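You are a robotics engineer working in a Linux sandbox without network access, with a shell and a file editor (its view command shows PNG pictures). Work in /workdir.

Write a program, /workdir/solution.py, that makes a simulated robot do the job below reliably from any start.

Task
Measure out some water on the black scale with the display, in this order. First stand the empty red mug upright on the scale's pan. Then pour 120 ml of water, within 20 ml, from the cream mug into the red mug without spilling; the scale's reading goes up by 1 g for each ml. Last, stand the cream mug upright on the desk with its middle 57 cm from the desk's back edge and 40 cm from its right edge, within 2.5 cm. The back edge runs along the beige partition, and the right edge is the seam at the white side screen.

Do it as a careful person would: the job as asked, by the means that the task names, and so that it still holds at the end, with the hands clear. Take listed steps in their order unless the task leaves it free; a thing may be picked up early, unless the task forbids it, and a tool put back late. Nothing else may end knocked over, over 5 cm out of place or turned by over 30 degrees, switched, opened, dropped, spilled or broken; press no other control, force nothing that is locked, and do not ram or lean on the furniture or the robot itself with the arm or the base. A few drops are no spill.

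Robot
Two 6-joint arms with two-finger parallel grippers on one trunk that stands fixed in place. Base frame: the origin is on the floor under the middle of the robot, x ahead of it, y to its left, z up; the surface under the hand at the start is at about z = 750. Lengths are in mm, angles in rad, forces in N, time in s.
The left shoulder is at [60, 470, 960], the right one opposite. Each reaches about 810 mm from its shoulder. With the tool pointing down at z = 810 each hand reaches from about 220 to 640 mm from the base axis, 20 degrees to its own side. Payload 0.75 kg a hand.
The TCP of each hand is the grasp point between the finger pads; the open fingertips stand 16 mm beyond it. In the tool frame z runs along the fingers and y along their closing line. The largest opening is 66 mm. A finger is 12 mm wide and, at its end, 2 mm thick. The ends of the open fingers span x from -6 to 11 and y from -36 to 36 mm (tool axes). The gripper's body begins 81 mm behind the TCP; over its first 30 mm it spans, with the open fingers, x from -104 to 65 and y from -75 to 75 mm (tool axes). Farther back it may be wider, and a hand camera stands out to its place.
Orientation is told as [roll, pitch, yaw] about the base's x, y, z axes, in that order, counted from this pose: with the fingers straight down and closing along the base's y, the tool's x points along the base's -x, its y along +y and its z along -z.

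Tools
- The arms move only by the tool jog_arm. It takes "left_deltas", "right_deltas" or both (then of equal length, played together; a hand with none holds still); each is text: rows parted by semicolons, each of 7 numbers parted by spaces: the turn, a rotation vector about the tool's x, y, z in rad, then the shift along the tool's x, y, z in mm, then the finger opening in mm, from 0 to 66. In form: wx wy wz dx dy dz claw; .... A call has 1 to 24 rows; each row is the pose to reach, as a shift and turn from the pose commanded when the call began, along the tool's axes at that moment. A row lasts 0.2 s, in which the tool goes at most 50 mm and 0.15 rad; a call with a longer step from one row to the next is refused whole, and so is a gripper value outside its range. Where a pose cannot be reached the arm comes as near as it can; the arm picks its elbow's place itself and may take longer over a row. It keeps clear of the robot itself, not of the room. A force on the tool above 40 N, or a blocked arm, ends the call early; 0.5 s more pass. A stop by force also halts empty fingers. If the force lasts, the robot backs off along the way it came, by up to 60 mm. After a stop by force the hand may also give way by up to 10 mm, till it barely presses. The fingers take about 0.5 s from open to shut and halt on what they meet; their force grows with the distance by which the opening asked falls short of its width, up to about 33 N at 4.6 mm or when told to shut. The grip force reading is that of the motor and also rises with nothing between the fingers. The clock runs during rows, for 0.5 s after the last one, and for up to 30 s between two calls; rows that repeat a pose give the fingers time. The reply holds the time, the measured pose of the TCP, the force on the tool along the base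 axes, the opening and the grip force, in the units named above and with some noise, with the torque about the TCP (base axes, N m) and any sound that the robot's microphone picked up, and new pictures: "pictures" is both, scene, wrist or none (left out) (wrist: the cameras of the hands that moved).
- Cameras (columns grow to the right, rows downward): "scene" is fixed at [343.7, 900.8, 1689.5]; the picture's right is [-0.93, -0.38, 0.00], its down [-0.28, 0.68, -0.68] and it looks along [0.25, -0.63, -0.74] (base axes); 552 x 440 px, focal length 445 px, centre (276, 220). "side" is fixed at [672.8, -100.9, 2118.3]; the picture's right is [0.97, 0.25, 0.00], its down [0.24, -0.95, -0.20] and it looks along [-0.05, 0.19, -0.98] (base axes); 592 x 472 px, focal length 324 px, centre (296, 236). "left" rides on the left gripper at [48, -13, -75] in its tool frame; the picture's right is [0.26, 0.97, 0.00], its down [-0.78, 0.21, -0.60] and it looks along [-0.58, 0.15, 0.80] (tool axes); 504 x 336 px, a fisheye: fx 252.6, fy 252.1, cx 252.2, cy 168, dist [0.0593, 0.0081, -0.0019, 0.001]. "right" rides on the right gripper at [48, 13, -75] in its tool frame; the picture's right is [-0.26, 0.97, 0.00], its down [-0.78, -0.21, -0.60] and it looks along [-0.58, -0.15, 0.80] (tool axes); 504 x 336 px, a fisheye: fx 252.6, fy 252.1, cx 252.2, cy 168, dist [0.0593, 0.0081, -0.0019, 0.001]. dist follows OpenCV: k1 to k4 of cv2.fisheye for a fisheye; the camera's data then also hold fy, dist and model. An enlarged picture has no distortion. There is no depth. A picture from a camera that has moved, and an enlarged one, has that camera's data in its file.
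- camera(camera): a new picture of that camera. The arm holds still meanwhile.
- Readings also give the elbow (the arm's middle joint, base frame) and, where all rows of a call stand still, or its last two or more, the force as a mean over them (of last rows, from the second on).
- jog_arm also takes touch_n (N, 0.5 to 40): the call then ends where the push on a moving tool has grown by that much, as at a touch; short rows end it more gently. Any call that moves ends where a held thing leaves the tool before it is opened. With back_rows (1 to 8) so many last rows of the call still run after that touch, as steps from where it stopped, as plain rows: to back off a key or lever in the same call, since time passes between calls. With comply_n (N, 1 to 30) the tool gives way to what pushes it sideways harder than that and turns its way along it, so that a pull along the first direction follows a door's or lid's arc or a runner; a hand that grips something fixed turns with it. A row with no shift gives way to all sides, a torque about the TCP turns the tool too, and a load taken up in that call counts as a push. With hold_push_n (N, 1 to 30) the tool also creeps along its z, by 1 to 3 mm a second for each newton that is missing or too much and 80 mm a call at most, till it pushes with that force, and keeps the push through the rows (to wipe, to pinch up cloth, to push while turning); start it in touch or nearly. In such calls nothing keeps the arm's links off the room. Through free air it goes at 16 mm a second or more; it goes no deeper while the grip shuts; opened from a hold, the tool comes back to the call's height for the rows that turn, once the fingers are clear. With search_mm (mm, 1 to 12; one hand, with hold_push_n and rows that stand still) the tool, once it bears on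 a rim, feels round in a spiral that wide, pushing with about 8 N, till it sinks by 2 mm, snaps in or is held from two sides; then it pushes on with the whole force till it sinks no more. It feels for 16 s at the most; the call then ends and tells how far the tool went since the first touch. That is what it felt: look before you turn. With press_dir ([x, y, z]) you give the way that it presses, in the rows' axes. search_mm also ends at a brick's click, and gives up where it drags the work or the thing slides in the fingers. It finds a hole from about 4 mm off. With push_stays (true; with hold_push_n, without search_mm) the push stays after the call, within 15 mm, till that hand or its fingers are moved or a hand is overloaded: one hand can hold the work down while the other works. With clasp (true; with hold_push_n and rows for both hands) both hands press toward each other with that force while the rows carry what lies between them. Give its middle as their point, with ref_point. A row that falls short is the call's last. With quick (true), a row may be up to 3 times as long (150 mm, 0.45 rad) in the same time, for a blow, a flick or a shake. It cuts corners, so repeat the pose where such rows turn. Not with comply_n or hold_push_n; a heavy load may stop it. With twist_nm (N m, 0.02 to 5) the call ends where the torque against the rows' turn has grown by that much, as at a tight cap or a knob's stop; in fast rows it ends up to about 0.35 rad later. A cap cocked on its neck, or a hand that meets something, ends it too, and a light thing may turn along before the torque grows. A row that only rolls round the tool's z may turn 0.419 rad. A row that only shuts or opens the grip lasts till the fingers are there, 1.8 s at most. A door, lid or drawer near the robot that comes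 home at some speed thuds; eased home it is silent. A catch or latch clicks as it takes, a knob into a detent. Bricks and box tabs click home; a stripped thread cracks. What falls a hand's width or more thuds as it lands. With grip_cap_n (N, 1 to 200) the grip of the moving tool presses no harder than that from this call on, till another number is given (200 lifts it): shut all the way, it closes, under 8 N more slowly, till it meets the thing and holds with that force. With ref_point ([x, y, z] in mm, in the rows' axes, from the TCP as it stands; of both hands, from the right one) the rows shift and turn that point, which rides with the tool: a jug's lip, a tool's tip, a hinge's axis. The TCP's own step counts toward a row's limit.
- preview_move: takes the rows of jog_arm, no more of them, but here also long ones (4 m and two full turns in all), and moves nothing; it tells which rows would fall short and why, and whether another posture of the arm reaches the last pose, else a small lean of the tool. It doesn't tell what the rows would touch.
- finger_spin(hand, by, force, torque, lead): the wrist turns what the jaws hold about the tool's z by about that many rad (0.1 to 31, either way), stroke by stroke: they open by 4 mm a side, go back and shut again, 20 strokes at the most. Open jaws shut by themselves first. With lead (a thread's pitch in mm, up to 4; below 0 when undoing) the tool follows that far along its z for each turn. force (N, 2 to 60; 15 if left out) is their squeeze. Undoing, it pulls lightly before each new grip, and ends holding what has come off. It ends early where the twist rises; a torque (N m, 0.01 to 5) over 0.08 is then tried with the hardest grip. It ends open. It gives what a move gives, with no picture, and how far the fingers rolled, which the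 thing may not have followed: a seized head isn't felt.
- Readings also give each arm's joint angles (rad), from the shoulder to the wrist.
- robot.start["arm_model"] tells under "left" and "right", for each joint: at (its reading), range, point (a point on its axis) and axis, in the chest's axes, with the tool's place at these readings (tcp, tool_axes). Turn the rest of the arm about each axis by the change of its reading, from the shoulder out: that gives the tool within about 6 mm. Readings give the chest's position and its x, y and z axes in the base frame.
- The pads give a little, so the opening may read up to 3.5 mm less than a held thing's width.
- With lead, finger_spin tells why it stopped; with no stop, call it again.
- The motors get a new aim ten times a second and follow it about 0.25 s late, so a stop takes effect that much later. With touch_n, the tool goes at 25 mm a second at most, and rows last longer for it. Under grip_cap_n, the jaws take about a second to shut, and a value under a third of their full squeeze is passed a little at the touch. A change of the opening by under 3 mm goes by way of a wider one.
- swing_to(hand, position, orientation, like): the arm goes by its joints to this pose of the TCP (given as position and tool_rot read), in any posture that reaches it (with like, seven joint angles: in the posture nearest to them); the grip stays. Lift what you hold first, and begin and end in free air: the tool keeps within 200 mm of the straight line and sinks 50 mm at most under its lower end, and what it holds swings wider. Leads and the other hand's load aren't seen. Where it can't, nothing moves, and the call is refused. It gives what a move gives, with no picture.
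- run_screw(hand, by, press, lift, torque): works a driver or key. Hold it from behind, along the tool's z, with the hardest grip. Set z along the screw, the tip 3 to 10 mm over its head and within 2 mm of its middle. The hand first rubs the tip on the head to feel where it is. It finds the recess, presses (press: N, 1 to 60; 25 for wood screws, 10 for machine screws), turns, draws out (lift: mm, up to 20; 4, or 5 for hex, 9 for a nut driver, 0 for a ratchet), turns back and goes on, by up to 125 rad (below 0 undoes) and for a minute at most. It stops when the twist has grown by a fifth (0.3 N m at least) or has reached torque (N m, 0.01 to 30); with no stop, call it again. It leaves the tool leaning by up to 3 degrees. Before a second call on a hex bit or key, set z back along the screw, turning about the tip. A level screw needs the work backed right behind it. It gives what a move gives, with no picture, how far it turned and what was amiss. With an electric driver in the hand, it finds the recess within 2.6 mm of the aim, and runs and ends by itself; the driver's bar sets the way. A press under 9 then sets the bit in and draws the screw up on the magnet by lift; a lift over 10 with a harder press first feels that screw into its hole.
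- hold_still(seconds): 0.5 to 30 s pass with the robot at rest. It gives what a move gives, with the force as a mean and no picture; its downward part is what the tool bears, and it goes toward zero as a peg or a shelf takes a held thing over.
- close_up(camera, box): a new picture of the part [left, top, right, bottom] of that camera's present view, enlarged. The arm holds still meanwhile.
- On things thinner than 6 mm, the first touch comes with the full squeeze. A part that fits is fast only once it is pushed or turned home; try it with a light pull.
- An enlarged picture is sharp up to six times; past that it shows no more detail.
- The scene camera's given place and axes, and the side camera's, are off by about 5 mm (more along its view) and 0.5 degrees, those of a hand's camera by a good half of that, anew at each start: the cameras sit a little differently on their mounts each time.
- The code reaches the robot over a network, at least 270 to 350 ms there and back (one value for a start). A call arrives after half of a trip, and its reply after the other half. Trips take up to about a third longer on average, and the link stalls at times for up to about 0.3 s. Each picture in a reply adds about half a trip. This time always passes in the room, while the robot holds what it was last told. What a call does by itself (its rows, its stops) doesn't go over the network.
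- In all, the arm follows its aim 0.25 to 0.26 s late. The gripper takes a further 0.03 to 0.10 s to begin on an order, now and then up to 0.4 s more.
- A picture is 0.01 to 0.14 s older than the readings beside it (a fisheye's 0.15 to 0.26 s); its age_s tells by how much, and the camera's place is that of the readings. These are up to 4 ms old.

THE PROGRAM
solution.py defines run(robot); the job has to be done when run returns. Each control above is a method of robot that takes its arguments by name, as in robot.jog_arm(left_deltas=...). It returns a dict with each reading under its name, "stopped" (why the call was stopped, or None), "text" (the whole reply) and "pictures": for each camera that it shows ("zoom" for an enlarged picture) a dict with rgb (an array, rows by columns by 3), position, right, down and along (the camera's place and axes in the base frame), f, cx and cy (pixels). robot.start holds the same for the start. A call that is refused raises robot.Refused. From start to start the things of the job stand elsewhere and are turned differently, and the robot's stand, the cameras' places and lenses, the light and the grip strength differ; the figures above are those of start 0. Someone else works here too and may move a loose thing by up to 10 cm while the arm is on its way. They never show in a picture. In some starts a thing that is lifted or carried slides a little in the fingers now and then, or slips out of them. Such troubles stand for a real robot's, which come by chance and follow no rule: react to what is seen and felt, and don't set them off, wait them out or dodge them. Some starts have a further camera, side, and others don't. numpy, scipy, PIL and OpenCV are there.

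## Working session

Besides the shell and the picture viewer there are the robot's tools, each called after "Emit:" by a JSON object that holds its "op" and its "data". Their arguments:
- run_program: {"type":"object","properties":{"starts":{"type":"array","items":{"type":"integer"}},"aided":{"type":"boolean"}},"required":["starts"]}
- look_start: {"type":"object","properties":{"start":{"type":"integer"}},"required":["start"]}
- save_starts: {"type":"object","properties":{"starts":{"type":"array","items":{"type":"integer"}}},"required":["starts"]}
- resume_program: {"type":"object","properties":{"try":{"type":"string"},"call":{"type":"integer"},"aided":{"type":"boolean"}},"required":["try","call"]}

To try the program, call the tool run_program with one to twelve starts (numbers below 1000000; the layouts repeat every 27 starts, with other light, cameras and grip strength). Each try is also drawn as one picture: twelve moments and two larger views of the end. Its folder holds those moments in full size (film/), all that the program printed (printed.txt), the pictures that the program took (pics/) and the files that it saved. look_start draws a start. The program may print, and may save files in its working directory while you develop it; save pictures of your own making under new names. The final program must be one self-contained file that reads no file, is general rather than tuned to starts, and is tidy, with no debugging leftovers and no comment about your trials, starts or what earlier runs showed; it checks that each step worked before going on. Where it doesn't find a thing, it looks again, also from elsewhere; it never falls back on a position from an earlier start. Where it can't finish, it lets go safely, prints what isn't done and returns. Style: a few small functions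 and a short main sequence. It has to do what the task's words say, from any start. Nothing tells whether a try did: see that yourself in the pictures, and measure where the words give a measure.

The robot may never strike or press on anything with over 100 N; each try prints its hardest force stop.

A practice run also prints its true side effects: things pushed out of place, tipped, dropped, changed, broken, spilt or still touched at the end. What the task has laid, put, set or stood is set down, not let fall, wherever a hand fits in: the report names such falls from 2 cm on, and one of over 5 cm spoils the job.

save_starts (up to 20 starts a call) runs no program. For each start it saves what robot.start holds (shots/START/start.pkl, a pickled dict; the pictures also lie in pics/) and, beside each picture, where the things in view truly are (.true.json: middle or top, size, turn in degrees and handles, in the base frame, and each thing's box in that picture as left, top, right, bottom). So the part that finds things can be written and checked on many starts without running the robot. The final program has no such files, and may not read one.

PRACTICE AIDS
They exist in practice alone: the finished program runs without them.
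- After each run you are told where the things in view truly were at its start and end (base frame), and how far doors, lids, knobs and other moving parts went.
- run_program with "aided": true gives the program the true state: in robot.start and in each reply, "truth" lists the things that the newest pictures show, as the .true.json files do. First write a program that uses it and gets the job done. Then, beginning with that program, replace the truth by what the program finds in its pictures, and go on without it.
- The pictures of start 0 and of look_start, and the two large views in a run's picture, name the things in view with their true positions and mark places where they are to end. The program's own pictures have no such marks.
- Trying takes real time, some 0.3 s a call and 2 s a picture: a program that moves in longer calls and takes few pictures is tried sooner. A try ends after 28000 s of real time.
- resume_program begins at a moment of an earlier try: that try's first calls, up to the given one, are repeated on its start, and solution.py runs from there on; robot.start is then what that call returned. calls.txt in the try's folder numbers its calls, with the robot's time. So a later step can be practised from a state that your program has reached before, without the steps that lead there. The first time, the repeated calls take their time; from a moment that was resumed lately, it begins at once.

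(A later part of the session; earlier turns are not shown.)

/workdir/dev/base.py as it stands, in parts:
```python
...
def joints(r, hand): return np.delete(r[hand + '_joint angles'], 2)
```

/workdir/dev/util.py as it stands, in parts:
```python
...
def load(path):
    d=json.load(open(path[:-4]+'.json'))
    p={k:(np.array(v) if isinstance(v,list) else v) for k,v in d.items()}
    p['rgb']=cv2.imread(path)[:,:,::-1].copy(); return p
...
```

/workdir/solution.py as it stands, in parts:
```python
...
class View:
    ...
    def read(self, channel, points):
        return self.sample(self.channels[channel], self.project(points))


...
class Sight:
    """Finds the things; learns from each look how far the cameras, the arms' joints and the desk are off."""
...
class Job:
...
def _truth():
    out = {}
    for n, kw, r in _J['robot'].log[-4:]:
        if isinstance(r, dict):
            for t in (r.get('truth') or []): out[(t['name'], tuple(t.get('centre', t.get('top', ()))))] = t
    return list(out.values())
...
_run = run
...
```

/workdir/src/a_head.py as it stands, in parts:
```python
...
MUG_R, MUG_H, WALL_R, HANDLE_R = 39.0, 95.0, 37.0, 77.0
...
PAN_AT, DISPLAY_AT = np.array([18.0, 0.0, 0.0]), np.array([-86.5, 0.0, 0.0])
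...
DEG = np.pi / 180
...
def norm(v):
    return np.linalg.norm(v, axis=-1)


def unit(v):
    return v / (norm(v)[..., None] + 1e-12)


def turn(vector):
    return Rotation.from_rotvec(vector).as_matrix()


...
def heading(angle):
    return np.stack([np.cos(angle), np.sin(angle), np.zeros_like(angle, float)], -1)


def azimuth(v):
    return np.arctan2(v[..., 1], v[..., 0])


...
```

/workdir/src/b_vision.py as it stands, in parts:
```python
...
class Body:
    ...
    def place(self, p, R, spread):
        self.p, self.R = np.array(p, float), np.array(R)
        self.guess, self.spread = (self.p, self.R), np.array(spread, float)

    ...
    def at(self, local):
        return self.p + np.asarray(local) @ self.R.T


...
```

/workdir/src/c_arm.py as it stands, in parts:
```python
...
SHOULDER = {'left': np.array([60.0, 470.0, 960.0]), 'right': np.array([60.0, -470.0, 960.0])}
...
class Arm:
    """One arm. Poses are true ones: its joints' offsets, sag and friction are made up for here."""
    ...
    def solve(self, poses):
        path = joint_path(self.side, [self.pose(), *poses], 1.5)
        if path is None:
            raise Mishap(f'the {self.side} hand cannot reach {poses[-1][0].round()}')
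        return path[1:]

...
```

```bash
cd /workdir/dev; COLS=4 W=480 python rp.py 030_start4 91 100 115 ; cat ../tmp/trace.txt | cut -c1-250 | tail -8; cat dumpheld.py evheld.py showheld.py; ls -la ../tmp | head -40
```

```text
91 errors scene [ 3.3 -4.9 -2.8] [ 0.2 -0.8  0.3] side [1.6 3.6 5.1] [ 0.2 -0.1 -0. ] left [-1.8 -0.5 -0.5] [0.1 0.  0. ] right [0.8 1.6 1. ] [ 0.  -0.1  0. ] [array([-3.2,  0. , -0.2,  7.8, -1. ,  0.4]), array([ 0.1, -0.1,  0. , -0.5, -1.2,  2.3])]
100 errors scene [ 3.3 -4.9 -2.8] [ 0.2 -0.8  0.3] side [1.6 3.6 5.1] [ 0.2 -0.1 -0. ] left [-1.7 -0.4 -0.5] [0.1 0.  0. ] right [0.7 1.6 1.3] [ 0.  -0.1  0. ] [array([-3.2,  0.1, -0.2,  7.7, -1. ,  0.4]), array([ 0.1,  0.1, -0.1, -0.5, -1.2,  2.3])]
115 errors scene [ 3.3 -4.9 -2.8] [ 0.2 -0.8  0.3] side [1.6 3.6 5.1] [ 0.2 -0.1 -0. ] left [-1.8 -0.4 -0.5] [0.1 0.  0. ] right [0.8 1.7 1.2] [ 0.  -0.1  0. ] [array([-3.2,  0.1, -0.2,  7.8, -1. ,  0.4]), array([ 0.1,  0.1, -0.2, -0.6, -1.2,  2.3])]
[ 91 t=  164] look sc si le | scale scsi [7 2 0]| red mug sisc [4 3 0] h0| cream mug lesisc [ 6  0 -1] h0 tilt 4.3/5 hold r37 bite20 lean33 roll11 gap 8.3 raw 20 | play l [-0.  -0.2  0.   0.1  1.   0.5]
[ 91 t=  164] route [[482, 26, 787], [548, 218, 787], [548, 218, 787]]
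[100 t=  182] look sc si le ri | scale scrisi [ 7  2 -1]| red mug risisc [5 3 0] h0| cream mug lerisisc [8 2 0] h1 tilt 1.4/2 hold r38 bite17 lean34 roll11 gap 8.2 raw 19 | play l [-0.1  0.  -0.2  0.8 -0.4  0.3] | play r [ 0.   0.   0.   0.1  0.  -0.
[104 t=  189] display right (300, np.float32(0.94802576))
[107 t=  193] display right (300, np.float32(0.9506817))
[107 t=  193] WEIGH 300
[107 t=  193] settle left [542.1 249.5 961.3] [0. 0. 0.] [-0. -0. -0.] elbow 1.95 M 0.99
[115 t=  205] look sc si le ri | scale sirisc [ 7  2 -1]| red mug scrisi [5 3 0] h0| cream mug lerisisc [ 7  2 -1] h2 tilt 32.9/34 hold r37 bite17 lean33 roll12 gap 8.0 raw 18 | play l [-0.1  0.  -0.   0.7  0.1  0.4] | play r [ 0.   0.   0.  -0.1  0.
import sys
exec(open('/workdir/dev/rp.py').read().replace("if __name__=='__main__':","if 0:"))
D=[]; _t=Sight.track
def tr(s,thing,views):
    if getattr(thing,'holder',None):
        c=[x for x in _truth() if x['name']=='mug']; x=min(c,key=lambda x:norm(thing.at([19,0,47])-x['centre'])) if c else None
        sc=[x for x in _truth() if x['name']=='post scale pan']
        D.append(dict(i=_J['robot'].i,name=thing.name,p=thing.p,R=thing.R,hold=thing.hold,truth=x,shift=s.scale.at(PAN_AT)-sc[-1]['top'] if sc else np.zeros(3),
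          views=[dict(cam=v.camera,pic=v.picture,white=s.white[v.camera],p=v.mount.p,R=v.mount.R) for v in views]))
    return _t(s,thing,views)
Sight.track=tr
robot=_J['robot']=Replay(run_dir+'/log.pkl')
try: _run(robot)
except Done: pass
pickle.dump(D,open(f'/workdir/tmp/held_{sys.argv[1]}.pkl','wb')); print(sys.argv[1],len(D))
from replay import *
import glob
drop='noside' in sys.argv; E=[]
class A: pass
for f in sorted(glob.glob('/workdir/tmp/held_*.pkl')):
  for d in pickle.load(open(f,'rb')):
    s=Sight.__new__(Sight); s.scale=Scale(); m=Mug(d['name'],.3); s.red=s.cream=m; m.holder=A; m.hold=d['hold']; m.place(d['p'],d['R'],HELD); s.known=[m]
    views=[]
    for v in d['views']:
        if drop and v['cam']=='side': continue
        w=View(v['pic'],v['white'],Body(v['p'],v['R'],EXACT)); w.camera=v['cam']; views.append(w)
    t0=time.time(); seen=s.track(m,views); sh=[]
    if seen:
        pairs=[(m,v) for v in seen]; mounts=[v.mount for v in seen if v.camera in('left','right')]
        sh=adjust(pairs,[m]+mounts,np.diag(np.r_[HELD,np.tile([1.5,1.5,1.5,.008,.008,.008],len(mounts))]**2))[0]
    x=d['truth']; 
    if x is None: continue
    # the truth's middle lies 19 mm towards the handle
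    tm=np.array(x['centre'])+d['shift']; R=m.R; h=heading(x['yaw']*DEG); k=np.linalg.solve(R[:2,:2],h[:2]); mid=m.at([*(19*unit(k)),47.5])
    e=mid-tm; dt=np.arccos(R[2,2])/DEG-x['tilt']; E.append((norm(e),abs(dt),len(seen)))
    if norm(e)>5 or abs(dt)>2.5 or len(seen)<2: print(f[17:-4],d['i'],d['name'][:3],[v.camera[:2] for v in seen],(np.array(sh)*100).round(),e.round(),round(dt,1),x['tilt'],f'{time.time()-t0:.1f}s')
E=np.array(E); print(len(E),E.mean(0),np.percentile(E,90,axis=0))
from replay import *
class A: pass
ims=[]
for a in sys.argv[1:]:
  r,i=a.split(':')
  for d in pickle.load(open(f'/workdir/tmp/held_{r}.pkl','rb')):
    if d['i']!=int(i): continue
    s=Sight.__new__(Sight); s.scale=Scale(); m=Mug(d['name'],.3); s.red=s.cream=m; m.holder=A; m.hold=d['hold']; m.place(d['p'],d['R'],HELD); s.known=[m]
    views=[View(v['pic'],v['white'],Body(v['p'],v['R'],EXACT)) for v in d['views']]
    seen=s.track(m,views)
    if seen: adjust([(m,v) for v in seen],[m],np.diag(np.array(HELD)**2))
    v=views[2]; im=v.picture['rgb'][:,:,::-1].copy()
    for points,tangents,inner,*look in m.curves(v.mount.p):
        n,hits,good,_=find_edge(v,points,tangents,inner,*look,4); draw(im,v.project(points)); draw(im,hits[good],(0,0,255))
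    ims.append(im); print(a,((v.mount.p-m.p)@m.R).round())
    ims.append(cv2.cvtColor(np.clip(v.channels[YELLOW]*700+60,0,255).astype(np.uint8),cv2.COLOR_GRAY2BGR))
mont(ims,'/workdir/tmp/m.png',4,470,315,1.3)
total 174740
drwxr-xr-x  2 agent agent     4096 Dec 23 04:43 .
drwxr-xr-x 10 agent agent     4096 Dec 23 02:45 ..
-rw-r--r--  1 agent agent     1277 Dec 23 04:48 a.txt
-rw-r--r--  1 agent agent     1225 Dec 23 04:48 b.txt
-rw-r--r--  1 agent agent  1429299 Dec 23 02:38 d0.png
-rw-r--r--  1 agent agent  1332392 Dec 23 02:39 d16.png
-rw-r--r--  1 agent agent  1493883 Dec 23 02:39 d20.png
-rw-r--r--  1 agent agent  1416873 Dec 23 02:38 d4.png
-rw-r--r--  1 agent agent  1475304 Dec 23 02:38 d7.png
-rw-r--r--  1 agent agent  1302083 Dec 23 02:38 d9.png
-rw-r--r--  1 agent agent  1798568 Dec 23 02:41 digits.pkl
-rw-r--r--  1 agent agent 18144548 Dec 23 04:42 held_024_start0.pkl
-rw-r--r--  1 agent agent 27979589 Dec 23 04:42 held_024_start1.pkl
-rw-r--r--  1 agent agent 28996927 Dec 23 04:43 held_024_start12.pkl
-rw-r--r--  1 agent agent 30056840 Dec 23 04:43 held_024_start16.pkl
-rw-r--r--  1 agent agent 16067282 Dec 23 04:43 held_024_start19.pkl
-rw-r--r--  1 agent agent 27979589 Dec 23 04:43 held_024_start2.pkl
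-rw-r--r--  1 agent agent  2218579 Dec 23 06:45 m.png
-rw-r--r--  1 agent agent  1139957 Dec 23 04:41 m1.png
-rw-r--r--  1 agent agent  2726359 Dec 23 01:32 m2.png
-rw-r--r--  1 agent agent  3240730 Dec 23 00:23 scene0.png
-rw-r--r--  1 agent agent  3277262 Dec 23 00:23 scene1.png
-rw-r--r--  1 agent agent  3166392 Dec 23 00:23 scene2.png
-rw-r--r--  1 agent agent    15120 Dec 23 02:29 sg0False.pkl
-rw-r--r--  1 agent agent    15120 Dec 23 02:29 sg14False.pkl
-rw-r--r--  1 agent agent    15120 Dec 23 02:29 sg16False.pkl
-rw-r--r--  1 agent agent    15120 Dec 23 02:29 sg20False.pkl
-rw-r--r--  1 agent agent    15120 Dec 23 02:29 sg3False.pkl
-rw-r--r--  1 agent agent    15120 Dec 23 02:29 sg4False.pkl
-rw-r--r--  1 agent agent    15120 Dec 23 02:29 sg7False.pkl
-rw-r--r--  1 agent agent    15120 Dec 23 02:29 sg9False.pkl
-rw-r--r--  1 agent agent  3498283 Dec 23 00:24 side.png
-rw-r--r--  1 agent agent     3930 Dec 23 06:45 trace.txt
```

View /workdir/tmp/m.png

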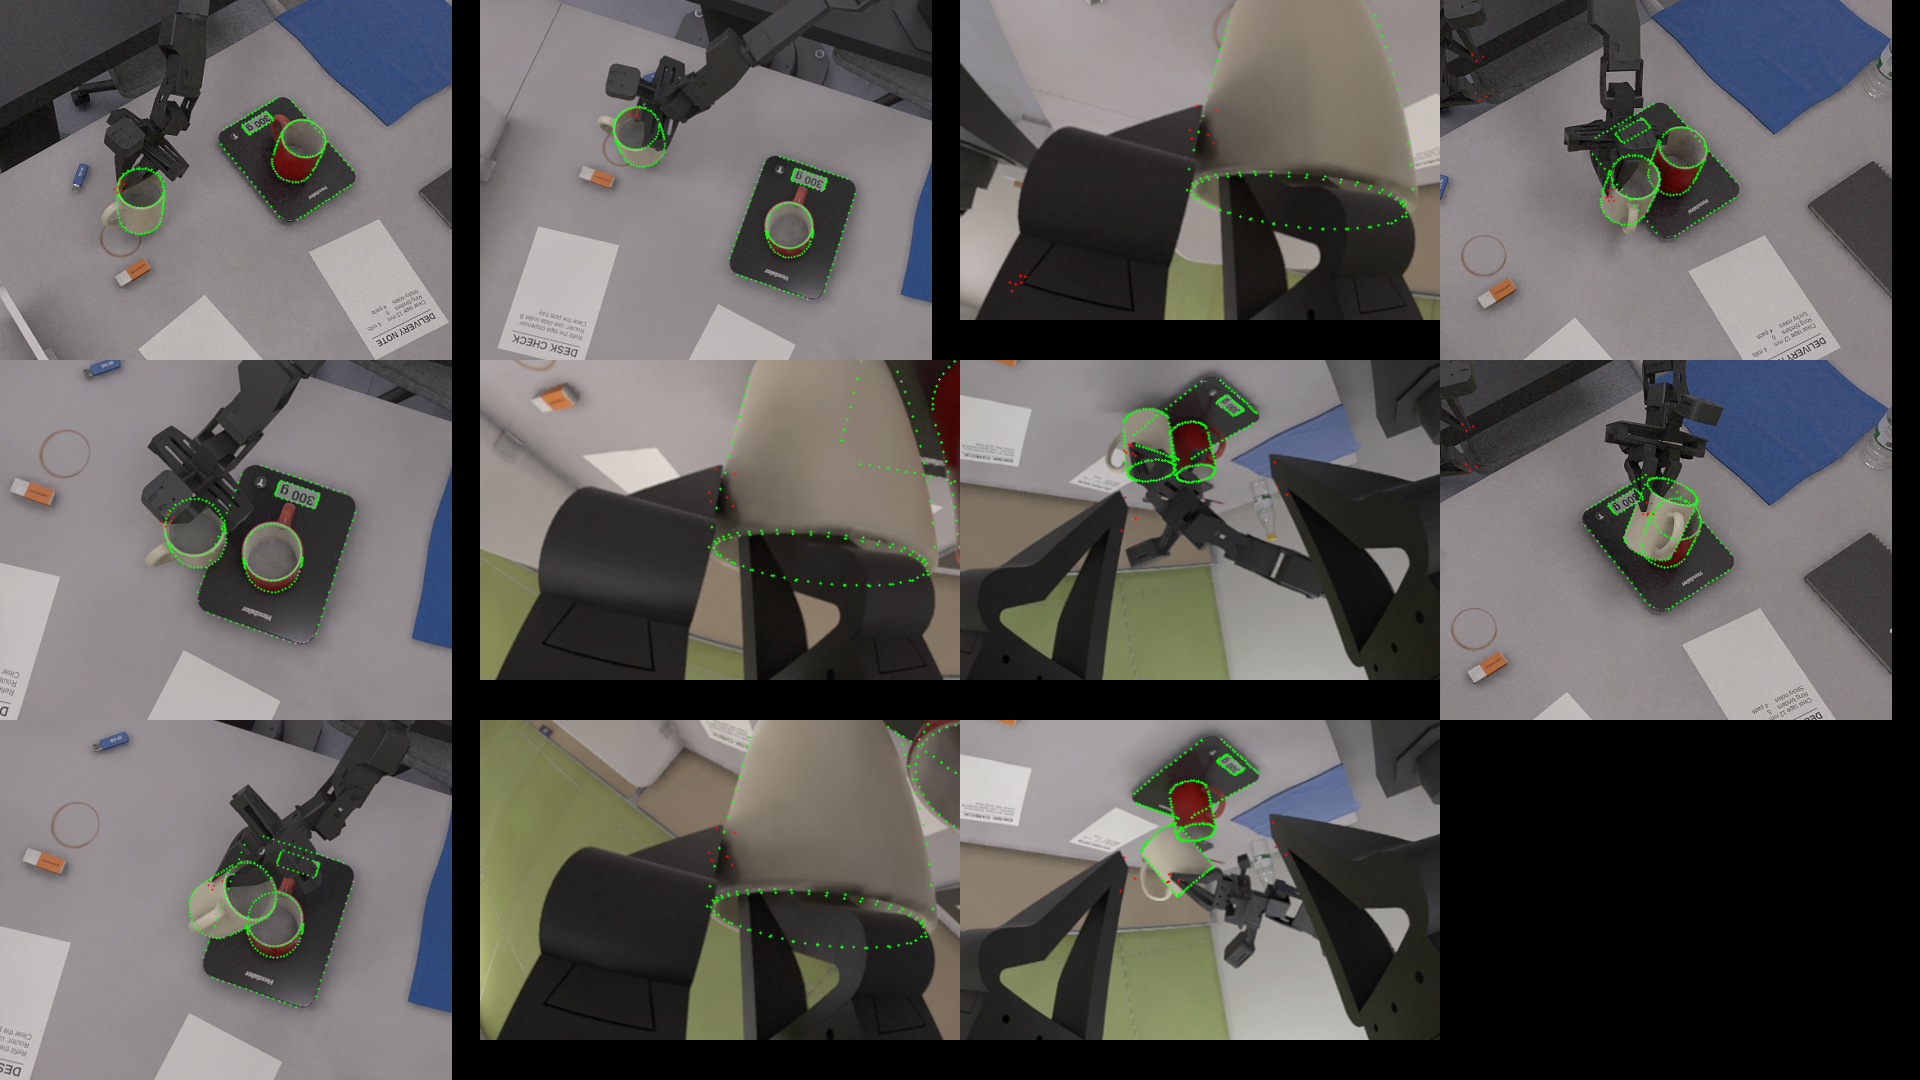

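```bash
cd /workdir/dev; cat > heldset.py <<'E'
"""Exact replay of a run with its own solution.py; saves each hold's start state and looks."""
import sys,pickle,os,copy
name=sys.argv[1]; d='/workdir/runs/'+name
os.makedirs('/workdir/tmp/x'+name,exist_ok=True); os.chdir('/workdir/tmp/x'+name)
exec(compile(open(d+'/solution.py').read(),'sol','exec'))
class Done(BaseException): pass
class Exact:
    class Refused(Exception): pass
    def __init__(s,path): s.all=pickle.load(open(path,'rb')); s.start=dict(s.all[0][2]); s.i=0; s.t=0
    @property
    def log(s): return s.all[:s.i+1]
    def __getattr__(s,name):
        def call(**kw):
            s.i+=1
            if s.i>=len(s.all): raise Done
            n,k,r=s.all[s.i]
            if n!=name: print('DIVERGED at',s.i,n,name); raise Done
            if isinstance(r,str): raise s.Refused(r)
            s.t=r.get('t',s.t); return r
        return call
H=[]
_lift=Job.lift
def lift(job,mug,p,R):
    s=job.sight
    H.append(dict(mug=mug.name,side=mug.holder.side,errors=s.errors.copy(),cov=s.covariance.copy(),white=dict(s.white),fixed=list(s.fixed),
        poses=[(t.p,t.R) for t in s.things],hold=mug.hold,looks=[]))
    return _lift(job,mug,p,R)
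Job.lift=lift
_look=Sight.look
def look(s,*arms,**k):
    held=s.held(); e=dict(i=robot.i,arms=[a.side for a in arms],state={n:(a.joints.copy(),a.load,a.gap,bool(np.any(a.play))) for n,a in s.arms.items()})
    r=_look(s,*arms,**k)
    if held and H: e['j']=robot.i; e['truth']=_truth(); H[-1]['looks'].append(e)
    return r
Sight.look=look
robot=_J['robot']=Exact(d+'/log.pkl')
try: _run(robot)
except Done: pass
for h in H:
    for e in h['looks']: e['replies']=[r for n,k,r in robot.all[e['i']+1:e['j']+1]]
os.makedirs('/workdir/held',exist_ok=True)
pickle.dump(dict(start=robot.start,holds=H),open(f'/workdir/held/{name}.pkl','wb')); print(name,robot.i,len(robot.all),[len(h['looks']) for h in H])
E
df -h /workdir | tail -1; rm ../tmp/held_*; export OMP_NUM_THREADS=1; time python heldset.py 030_start4; diff <(cut -c1-200 ../tmp/x030_start4/trace.txt) <(cut -c1-200 ../runs/030_start4/trace.txt) | head
```

```text
/dev/vda        252G  7.5G   74G  10% /
The scale shows 123 ml in the red mug.
030_start4 306 307 [2, 23]
103a104
> [306 t=  490] END poured 123 mark [437.7 156.3 749.7]
real	0m43.193s
user	0m39.459s
sys	0m2.141s
```

```bash
cd /workdir/dev; export OMP_NUM_THREADS=1; ls ../runs | grep -E '^(026|029|030)_start' | grep -v 030_start4 | xargs -P2 -n1 python heldset.py 2>&1 | grep -v -E 'scale shows|Trying'; rm -rf ../tmp/x0*; du -sh ../held
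```

```text
026_start16 195 196 [2, 2, 5]
026_start1 300 301 [2, 2, 6, 8]
026_start2 215 216 [2, 2, 8]
026_start22 174 175 [2, 8]
026_start27 197 198 [2, 2, 6]
026_start6 182 183 [2, 8]
029_start10 168 169 [2, 7]
029_start12 183 184 [2, 9]
029_start13 168 169 [2, 7]
029_start15 175 176 [2, 7]
029_start17 166 167 [2, 7]
029_start3 266 267 [2, 2, 1, 7]
029_start7 167 168 [2, 7]
029_start8 173 174 [2, 8]
030_start11 181 182 [3, 7]
030_start14 161 162 [2, 6]
030_start18 147 148 [2, 5]
030_start19 176 177 [2, 8]
030_start20 166 167 [2, 7]
030_start21 175 176 [2, 8]
030_start23 173 174 [2, 7]
030_start5 197 198 [2, 1, 7]
030_start9 197 198 [2, 2, 6]
639M	../held
```

```bash
cd /workdir/dev; cat > evh.py <<'E'
"""Runs the Sight through the saved holds: python evh.py [noside] [jitter] [names...]"""
import sys,glob,os,pickle,time,multiprocessing as mp
sys.path.insert(0,'/workdir/dev')
SRC=os.environ.get('SRC','/workdir/src')
for f in sorted(glob.glob(SRC+'/[a-d]_*.py')): exec(compile(open(f).read(),f,'exec'))
if os.environ.get('PATCH'): exec(open(os.environ['PATCH']).read())
np.set_printoptions(precision=1,suppress=True,linewidth=200); cv2.setNumThreads(1)
NOSIDE='noside' in sys.argv; SEED=int(os.environ.get('SEED',0))
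class Fake:
    class Refused(Exception): pass
    def __init__(s,start): s.start=start
    def swing_to(s,**k): return s.start
    def nxt(s,key):
        while True:
            r=s.q.pop(0)
            if key(r): return r
    def hold_still(s,seconds): return s.nxt(lambda r:not r.get('pictures'))
    def camera(s,camera): return s.nxt(lambda r:camera in (r.get('pictures') or {}))
    def close_up(s,camera,box):
        if camera=='side' and len(s.q[0]['pictures'])==0: raise KeyError
        return s.q.pop(0)
def holds(name,cb=None):
    D=pickle.load(open(f'/workdir/held/{name}.pkl','rb')); out=[]; rng=np.random.default_rng(SEED)
    for h in D['holds']:
        rob=Fake(D['start']); arms=[Arm(rob,side) for side in SHOULDER]; s=Sight(rob,arms)
        s.errors[:]=h['errors']; s.covariance[:]=h['cov']; s.white=h['white']; s.known=list(s.things); s.whole=dict(D['start']['pictures'])
        s.fixed=[c for c in h['fixed'] if not(NOSIDE and c=='side')]
        for t,(p,R) in zip(s.things,h['poses']): t.place(p,R,t.spread)
        m=s.red if 'red' in h['mug'] else s.cream; m.holder=s.arms[h['side']]; m.hold=h['hold']
        if hasattr(m,'grasped'): m.grasped=m.hold
        if SEED: m.hold=(m.hold[0]+rng.normal(0,1,3),turn(rng.normal(0,0.01,3))@m.hold[1])
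        for e in h['looks']:
            for n,(j,load,gap,play) in e['state'].items():
                a=s.arms[n]; a.joints,a.load,a.gap=j,load,gap
                if not play: a.play[:]=0
            rob.q=list(e['replies'])
            if NOSIDE and 'side' in h['fixed']: del rob.q[1]
            t0=time.process_time(); views=s.look(*[s.arms[n] for n in e['arms']]); dt=time.process_time()-t0
            c=[x for x in e['truth'] if x['name']=='mug']; sc=[x for x in e['truth'] if x['name']=='post scale pan']
            if cb: cb(s,m,e,views)
            if not c: continue
            shift=s.scale.at(PAN_AT)-sc[-1]['top'] if sc else np.zeros(3)
            x=min(c,key=lambda x:norm(m.at([19,0,47.5])-x['centre'])); k=np.linalg.solve(m.R[:2,:2],heading(x['yaw']*DEG)[:2])
            err=m.at([*(19*unit(k)),47.5])-x['centre']-shift; dtilt=np.arccos(min(m.R[2,2],1))/DEG-x['tilt']
            hd=m.hold; g=azimuth(hd[0])
            out.append((norm(err),abs(dtilt),len(s.seen[m]),dt,f"{name} {e['j']} {m.name[:3]} {''.join(v.camera[:2] for v in s.seen[m]):8s} {err.round()} dtilt {dtilt:.1f}/{x['tilt']} r{norm(hd[0][:2]):.0f} bite{MUG_H-hd[0][2]:.0f} lean{np.arcsin(hd[1][:,2]@heading(g+np.pi/2))/DEG:.0f} roll{np.arcsin(hd[1][:,2]@heading(g))/DEG:.0f} y{np.arcsin(hd[1][2,1])/DEG:.0f},{np.arcsin(hd[1][:,1]@heading(g+np.pi/2))/DEG:.0f} gap{m.holder.gap}"))
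    return out
if __name__=='__main__':
    names=[a for a in sys.argv[1:] if 'start' in a] or sorted(os.path.basename(f)[:-4] for f in glob.glob('/workdir/held/*.pkl'))
    with mp.Pool(2) as P: R=sum(P.map(holds,names,1),[])
    for r in R:
        if 'all' in sys.argv or r[0]>6 or r[1]>3.5 or r[2]<2: print(r[4])
    E=np.array([r[:4] for r in R]); print(len(E),'mean',E.mean(0).round(2).tolist(),'p90',np.percentile(E,90,axis=0),'p99',np.percentile(E,99,axis=0),'max',E.max(0))
E
export OMP_NUM_THREADS=1; time python evh.py all > ../tmp/base.txt; tail -1 ../tmp/base.txt; awk '{print}' ../tmp/base.txt | grep -E 'start(4|19|12|11) ' | cut -c1-120
```

```text
255 mean [2.83, 1.1, 3.42, 0.96] p90 [3.7 1.7 4.  1.3] p99 [20.3  8.7  4.   1.4] max [23.  14.1  4.   1.6]
029_start12 57 red silesc   [-1.  1.  0.] dtilt 0.3/1 r33 bite22 lean-1 roll-1 y1,5 gap3.9
029_start12 62 red siscle   [-1.  2.  2.] dtilt -0.4/1 r33 bite22 lean-0 roll-1 y1,4 gap3.9
029_start12 90 cre lesisc   [-0. -3.  1.] dtilt -0.9/8 r34 bite16 lean31 roll5 y2,12 gap7.6
029_start12 100 cre rilesisc [-1. -1.  0.] dtilt -1.4/6 r34 bite14 lean26 roll3 y2,11 gap6.9
029_start12 114 cre rilesisc [0. 0. 0.] dtilt -0.7/33 r34 bite14 lean25 roll3 y1,10 gap6.6
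029_start12 121 cre sclerisi [-0.  0.  1.] dtilt -1.6/35 r35 bite14 lean25 roll3 y1,9 gap6.6
029_start12 128 cre lescsi   [0. 1. 1.] dtilt -0.8/47 r35 bite15 lean25 roll5 y1,15 gap6.6
029_start12 141 cre rilescsi [-0.  1.  1.] dtilt 1.6/48 r34 bite16 lean23 roll2 y2,10 gap6.6
029_start12 148 cre silesc   [-0.  0. -0.] dtilt -1.0/45 r34 bite15 lean24 roll3 y0,8 gap6.6
029_start12 155 cre rilesisc [-0.  1.  1.] dtilt -0.3/51 r35 bite15 lean24 roll5 y1,13 gap6.6
029_start12 171 cre lesisc   [ 1. -1.  1.] dtilt -0.5/1 r34 bite14 lean25 roll3 y1,10 gap6.6
030_start11 65 red lesisc   [ 9. -4. 10.] dtilt 14.1/4 r32 bite6 lean-16 roll8 y-10,6 gap4.8
030_start11 72 red scle     [-1. -0.  4.] dtilt -0.9/15 r33 bite-0 lean-4 roll-1 y1,10 gap4.8
030_start11 77 red siscle   [-2.  1.  2.] dtilt -0.2/1 r33 bite-0 lean-3 roll-1 y0,8 gap4.8
030_start11 104 cre siscle   [-2.  0. -0.] dtilt 0.7/1 r34 bite21 lean-0 roll-1 y1,7 gap5.1
030_start11 113 cre scsirile [-0.  2.  0.] dtilt 0.4/2 r34 bite20 lean2 roll-0 y0,7 gap4.5
030_start11 127 cre rilesisc [-0.  1. -0.] dtilt -1.6/33 r33 bite17 lean3 roll1 y-0,6 gap3.8
030_start11 134 cre risclesi [-1.  1. -1.] dtilt -1.9/48 r32 bite17 lean3 roll1 y-1,7 gap3.5
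030_start11 147 cre scrilesi [-1.  1. -0.] dtilt -1.4/48 r33 bite18 lean3 roll1 y-0,7 gap3.5
030_start11 154 cre rilesisc [ 0.  2. -1.] dtilt -1.6/50 r33 bite17 lean3 roll1 y-1,7 gap3.5
030_start11 169 cre silesc   [-0. -1.  1.] dtilt -0.6/3 r34 bite18 lean4 roll-0 y1,5 gap3.5
030_start19 58 red siscle   [-3. -2.  1.] dtilt 0.5/1 r35 bite23 lean1 roll2 y2,8 gap3.8
030_start19 63 red silesc   [-2.  1.  2.] dtilt -0.2/1 r36 bite23 lean1 roll1 y1,9 gap3.8
030_start19 92 cre lescsi   [-1. -3.  0.] dtilt -0.9/12 r36 bite10 lean33 roll3 y1,8 gap7.6
030_start19 101 cre lerisisc [-1. -2.  0.] dtilt -1.7/2 r37 bite9 lean33 roll4 y1,9 gap7.4
030_start19 115 cre rilesisc [-1. -1.  0.] dtilt -0.9/34 r37 bite9 lean32 roll5 y1,10 gap7.2
030_start19 122 cre rilesisc [-1. -1. -0.] dtilt -1.5/35 r38 bite9 lean32 roll4 y1,10 gap7.2
030_start19 129 cre rilescsi [-1.  0.  2.] dtilt -1.3/47 r37 bite8 lean33 roll5 y0,9 gap7.0
030_start19 142 cre rilescsi [0. 1. 2.] dtilt -1.6/47 r38 bite9 lean33 roll7 y-0,13 gap7.0
030_start19 149 cre rilescsi [-0.  0.  1.] dtilt 0.1/50 r38 bite11 lean31 roll7 y0,13 gap7.0
030_start19 164 cre lesisc   [-0. -3.  1.] dtilt -0.7/3 r38 bite9 lean30 roll3 y1,7 gap6.8
030_start4 58 red silesc   [-1. -1.  2.] dtilt -0.0/3 r33 bite22 lean-13 roll4 y2,8 gap4.0
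030_start4 63 red lesc     [-3.  1.  1.] dtilt 0.2/4 r33 bite9 lean-17 roll4 y1,8 gap3.8
030_start4 91 cre lesisc   [-1. -2. -1.] dtilt -0.6/5 r37 bite20 lean33 roll11 y-4,13 gap8.3
030_start4 100 cre silerisc [ 3.  3. -8.] dtilt 9.1/2 r44 bite12 lean43 roll-0 y4,4 gap8.2
030_start4 115 cre lesisc   [ 7. -1. -4.] dtilt -6.3/34 r41 bite10 lean49 roll-2 y2,-1 gap8.0
030_start4 122 cre scsile   [  9.  -1. -13.] dtilt -6.3/40 r43 bite11 lean49 roll-6 y2,-7 gap8.0
030_start4 129 cre sclesi   [ 11.  -1. -17.] dtilt -6.0/40 r45 bite11 lean50 roll-11 y3,-12 gap8.0
030_start4 136 cre siscle   [ 12.   1. -16.] dtilt -3.5/53 r52 bite6 lean48 roll-1 y1,-1 gap7.0
030_start4 149 cre sclesi   [  7.   2. -14.] dtilt -7.8/52 r51 bite6 lean48 roll5 y-1,5 gap7.0
030_start4 156 cre sisc     [-1.  1. -2.] dtilt -1.6/55 r37 bite17 lean31 roll9 y-4,11 gap7.0
030_start4 163 cre lerisisc [-0.  1. -1.] dtilt -0.6/47 r39 bite17 lean30 roll11 y-4,15 gap7.0
030_start4 170 cre rilesisc [-2.  0. -1.] dtilt 1.1/64 r37 bite19 lean28 roll10 y-4,13 gap6.8
030_start4 183 cre lesisc   [-2.  1. -0.] dtilt 2.4/62 r38 bite20 lean26 roll10 y-4,14 gap6.8
030_start4 190 cre lerisisc [ 1. -0.  0.] dtilt -0.7/67 r37 bite17 lean30 roll8 y-5,8 gap6.8
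030_start4 203 cre risisc   [-0.  1.  0.] dtilt 0.5/68 r37 bite19 lean30 roll7 y-3,9 gap6.7
030_start4 210 cre lerisisc [-1.  0. -0.] dtilt 1.7/70 r38 bite17 lean27 roll7 y-3,10 gap5.8
030_start4 223 cre rilesisc [1. 0. 0.] dtilt -0.4/70 r37 bite16 lean28 roll6 y-5,4 gap5.8
030_start4 230 cre rilesisc [ 12. -10. -10.] dtilt 1.6/72 r45 bite6 lean41 roll-6 y2,-6 gap5.6
030_start4 237 cre lerisisc [ 18. -13.  -7.] dtilt 4.3/71 r44 bite7 lean35 roll-14 y5,-15 gap5.6
030_start4 244 cre silesc   [  4. -15.  -8.] dtilt 8.7/66 r39 bite10 lean38 roll-4 y6,1 gap5.6
030_start4 257 cre lesiscri [14. -8.  9.] dtilt 5.7/71 r39 bite10 lean36 roll-10 y6,-9 gap5.6
030_start4 264 cre lesirisc [17. -9. -1.] dtilt 7.5/65 r41 bite8 lean36 roll-12 y6,-13 gap5.6
030_start4 271 cre sirilesc [ 20. -10.   7.] dtilt 8.6/67 r40 bite8 lean36 roll-12 y6,-12 gap5.6
030_start4 278 cre silerisc [-0.  1.  1.] dtilt 2.0/68 r37 bite17 lean27 roll6 y-3,8 gap5.4
030_start4 294 cre scsile   [-1. -2.  1.] dtilt -0.9/3 r36 bite17 lean26 roll7 y-5,6 gap5.0
real	2m17.732s
user	3m56.743s
sys	0m8.640s
```

```bash
cd /workdir/dev; python - <<'E'
import re,numpy as np
rows=[]
for l in open('../tmp/base.txt'):
    m=re.match(r'(\S+) (\d+) (\w+) (\w*) +\[(.*?)\] dtilt (\S+)/(\d+) r(\d+) bite(-?\d+) lean(-?\d+) roll(-?\d+) y(-?\d+),(-?\d+) gap(\S+)',l)
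    if not m: continue
    e=np.array(m[5].split(),float); 
    if np.linalg.norm(e)>5 or abs(float(m[6]))>3 or len(m[4])<4:
        if 'start4 ' not in l: print(l.strip())
        continue
    rows.append((m[1],*[float(m[k]) for k in (8,9,10,11,12,13,14)]))
import collections
for n in sorted({r[0] for r in rows}):
    a=np.array([r[1:] for r in rows if r[0]==n]); print(n,len(a),'r',a[:,0].min(),a[:,0].max(),'ytilt',a[:,4].min(),a[:,4].max(),'yaw',a[:,5].min(),a[:,5].max(), 'lean',np.abs(a[:,2]).max())
E
```

```text
026_start2 95 cre scsiri   [-3. -4. -6.] dtilt 0.2/2 r36 bite15 lean-13 roll3 y3,2 gap4.4
030_start11 65 red lesisc   [ 9. -4. 10.] dtilt 14.1/4 r32 bite6 lean-16 roll8 y-10,6 gap4.8
026_start1 18 r 34.0 39.0 ytilt -6.0 8.0 yaw -1.0 13.0 lean 34.0
026_start16 9 r 34.0 37.0 ytilt -1.0 2.0 yaw 3.0 8.0 lean 38.0
026_start2 11 r 35.0 42.0 ytilt -1.0 3.0 yaw 1.0 12.0 lean 39.0
026_start22 10 r 34.0 37.0 ytilt -2.0 4.0 yaw 7.0 12.0 lean 28.0
026_start27 10 r 33.0 36.0 ytilt -5.0 1.0 yaw 2.0 8.0 lean 43.0
026_start6 10 r 33.0 35.0 ytilt -3.0 0.0 yaw -3.0 7.0 lean 27.0
029_start10 9 r 37.0 39.0 ytilt 0.0 1.0 yaw 0.0 2.0 lean 14.0
029_start12 11 r 33.0 35.0 ytilt 0.0 2.0 yaw 4.0 15.0 lean 31.0
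029_start13 9 r 33.0 38.0 ytilt -2.0 -0.0 yaw 3.0 7.0 lean 14.0
029_start15 9 r 38.0 41.0 ytilt -3.0 -1.0 yaw 3.0 11.0 lean 14.0
029_start17 9 r 36.0 39.0 ytilt -1.0 1.0 yaw 4.0 8.0 lean 14.0
029_start3 12 r 34.0 40.0 ytilt -0.0 1.0 yaw -3.0 0.0 lean 5.0
029_start7 9 r 34.0 38.0 ytilt -6.0 1.0 yaw 6.0 19.0 lean 28.0
029_start8 10 r 38.0 39.0 ytilt -1.0 -0.0 yaw 3.0 4.0 lean 14.0
030_start11 9 r 32.0 34.0 ytilt -1.0 1.0 yaw 5.0 10.0 lean 4.0
030_start14 8 r 35.0 38.0 ytilt -2.0 1.0 yaw 3.0 5.0 lean 14.0
030_start18 7 r 36.0 38.0 ytilt -2.0 1.0 yaw 4.0 7.0 lean 27.0
030_start19 10 r 35.0 38.0 ytilt 0.0 2.0 yaw 7.0 13.0 lean 33.0
030_start20 9 r 33.0 35.0 ytilt -4.0 1.0 yaw 7.0 12.0 lean 14.0
030_start21 10 r 34.0 37.0 ytilt -1.0 1.0 yaw 10.0 13.0 lean 29.0
030_start23 9 r 38.0 40.0 ytilt -1.0 1.0 yaw 2.0 4.0 lean 14.0
030_start4 13 r 33.0 39.0 ytilt -5.0 2.0 yaw 4.0 15.0 lean 33.0
030_start5 10 r 35.0 37.0 ytilt -0.0 1.0 yaw 1.0 4.0 lean 2.0
030_start9 10 r 35.0 39.0 ytilt -1.0 2.0 yaw 8.0 18.0 lean 35.0
```

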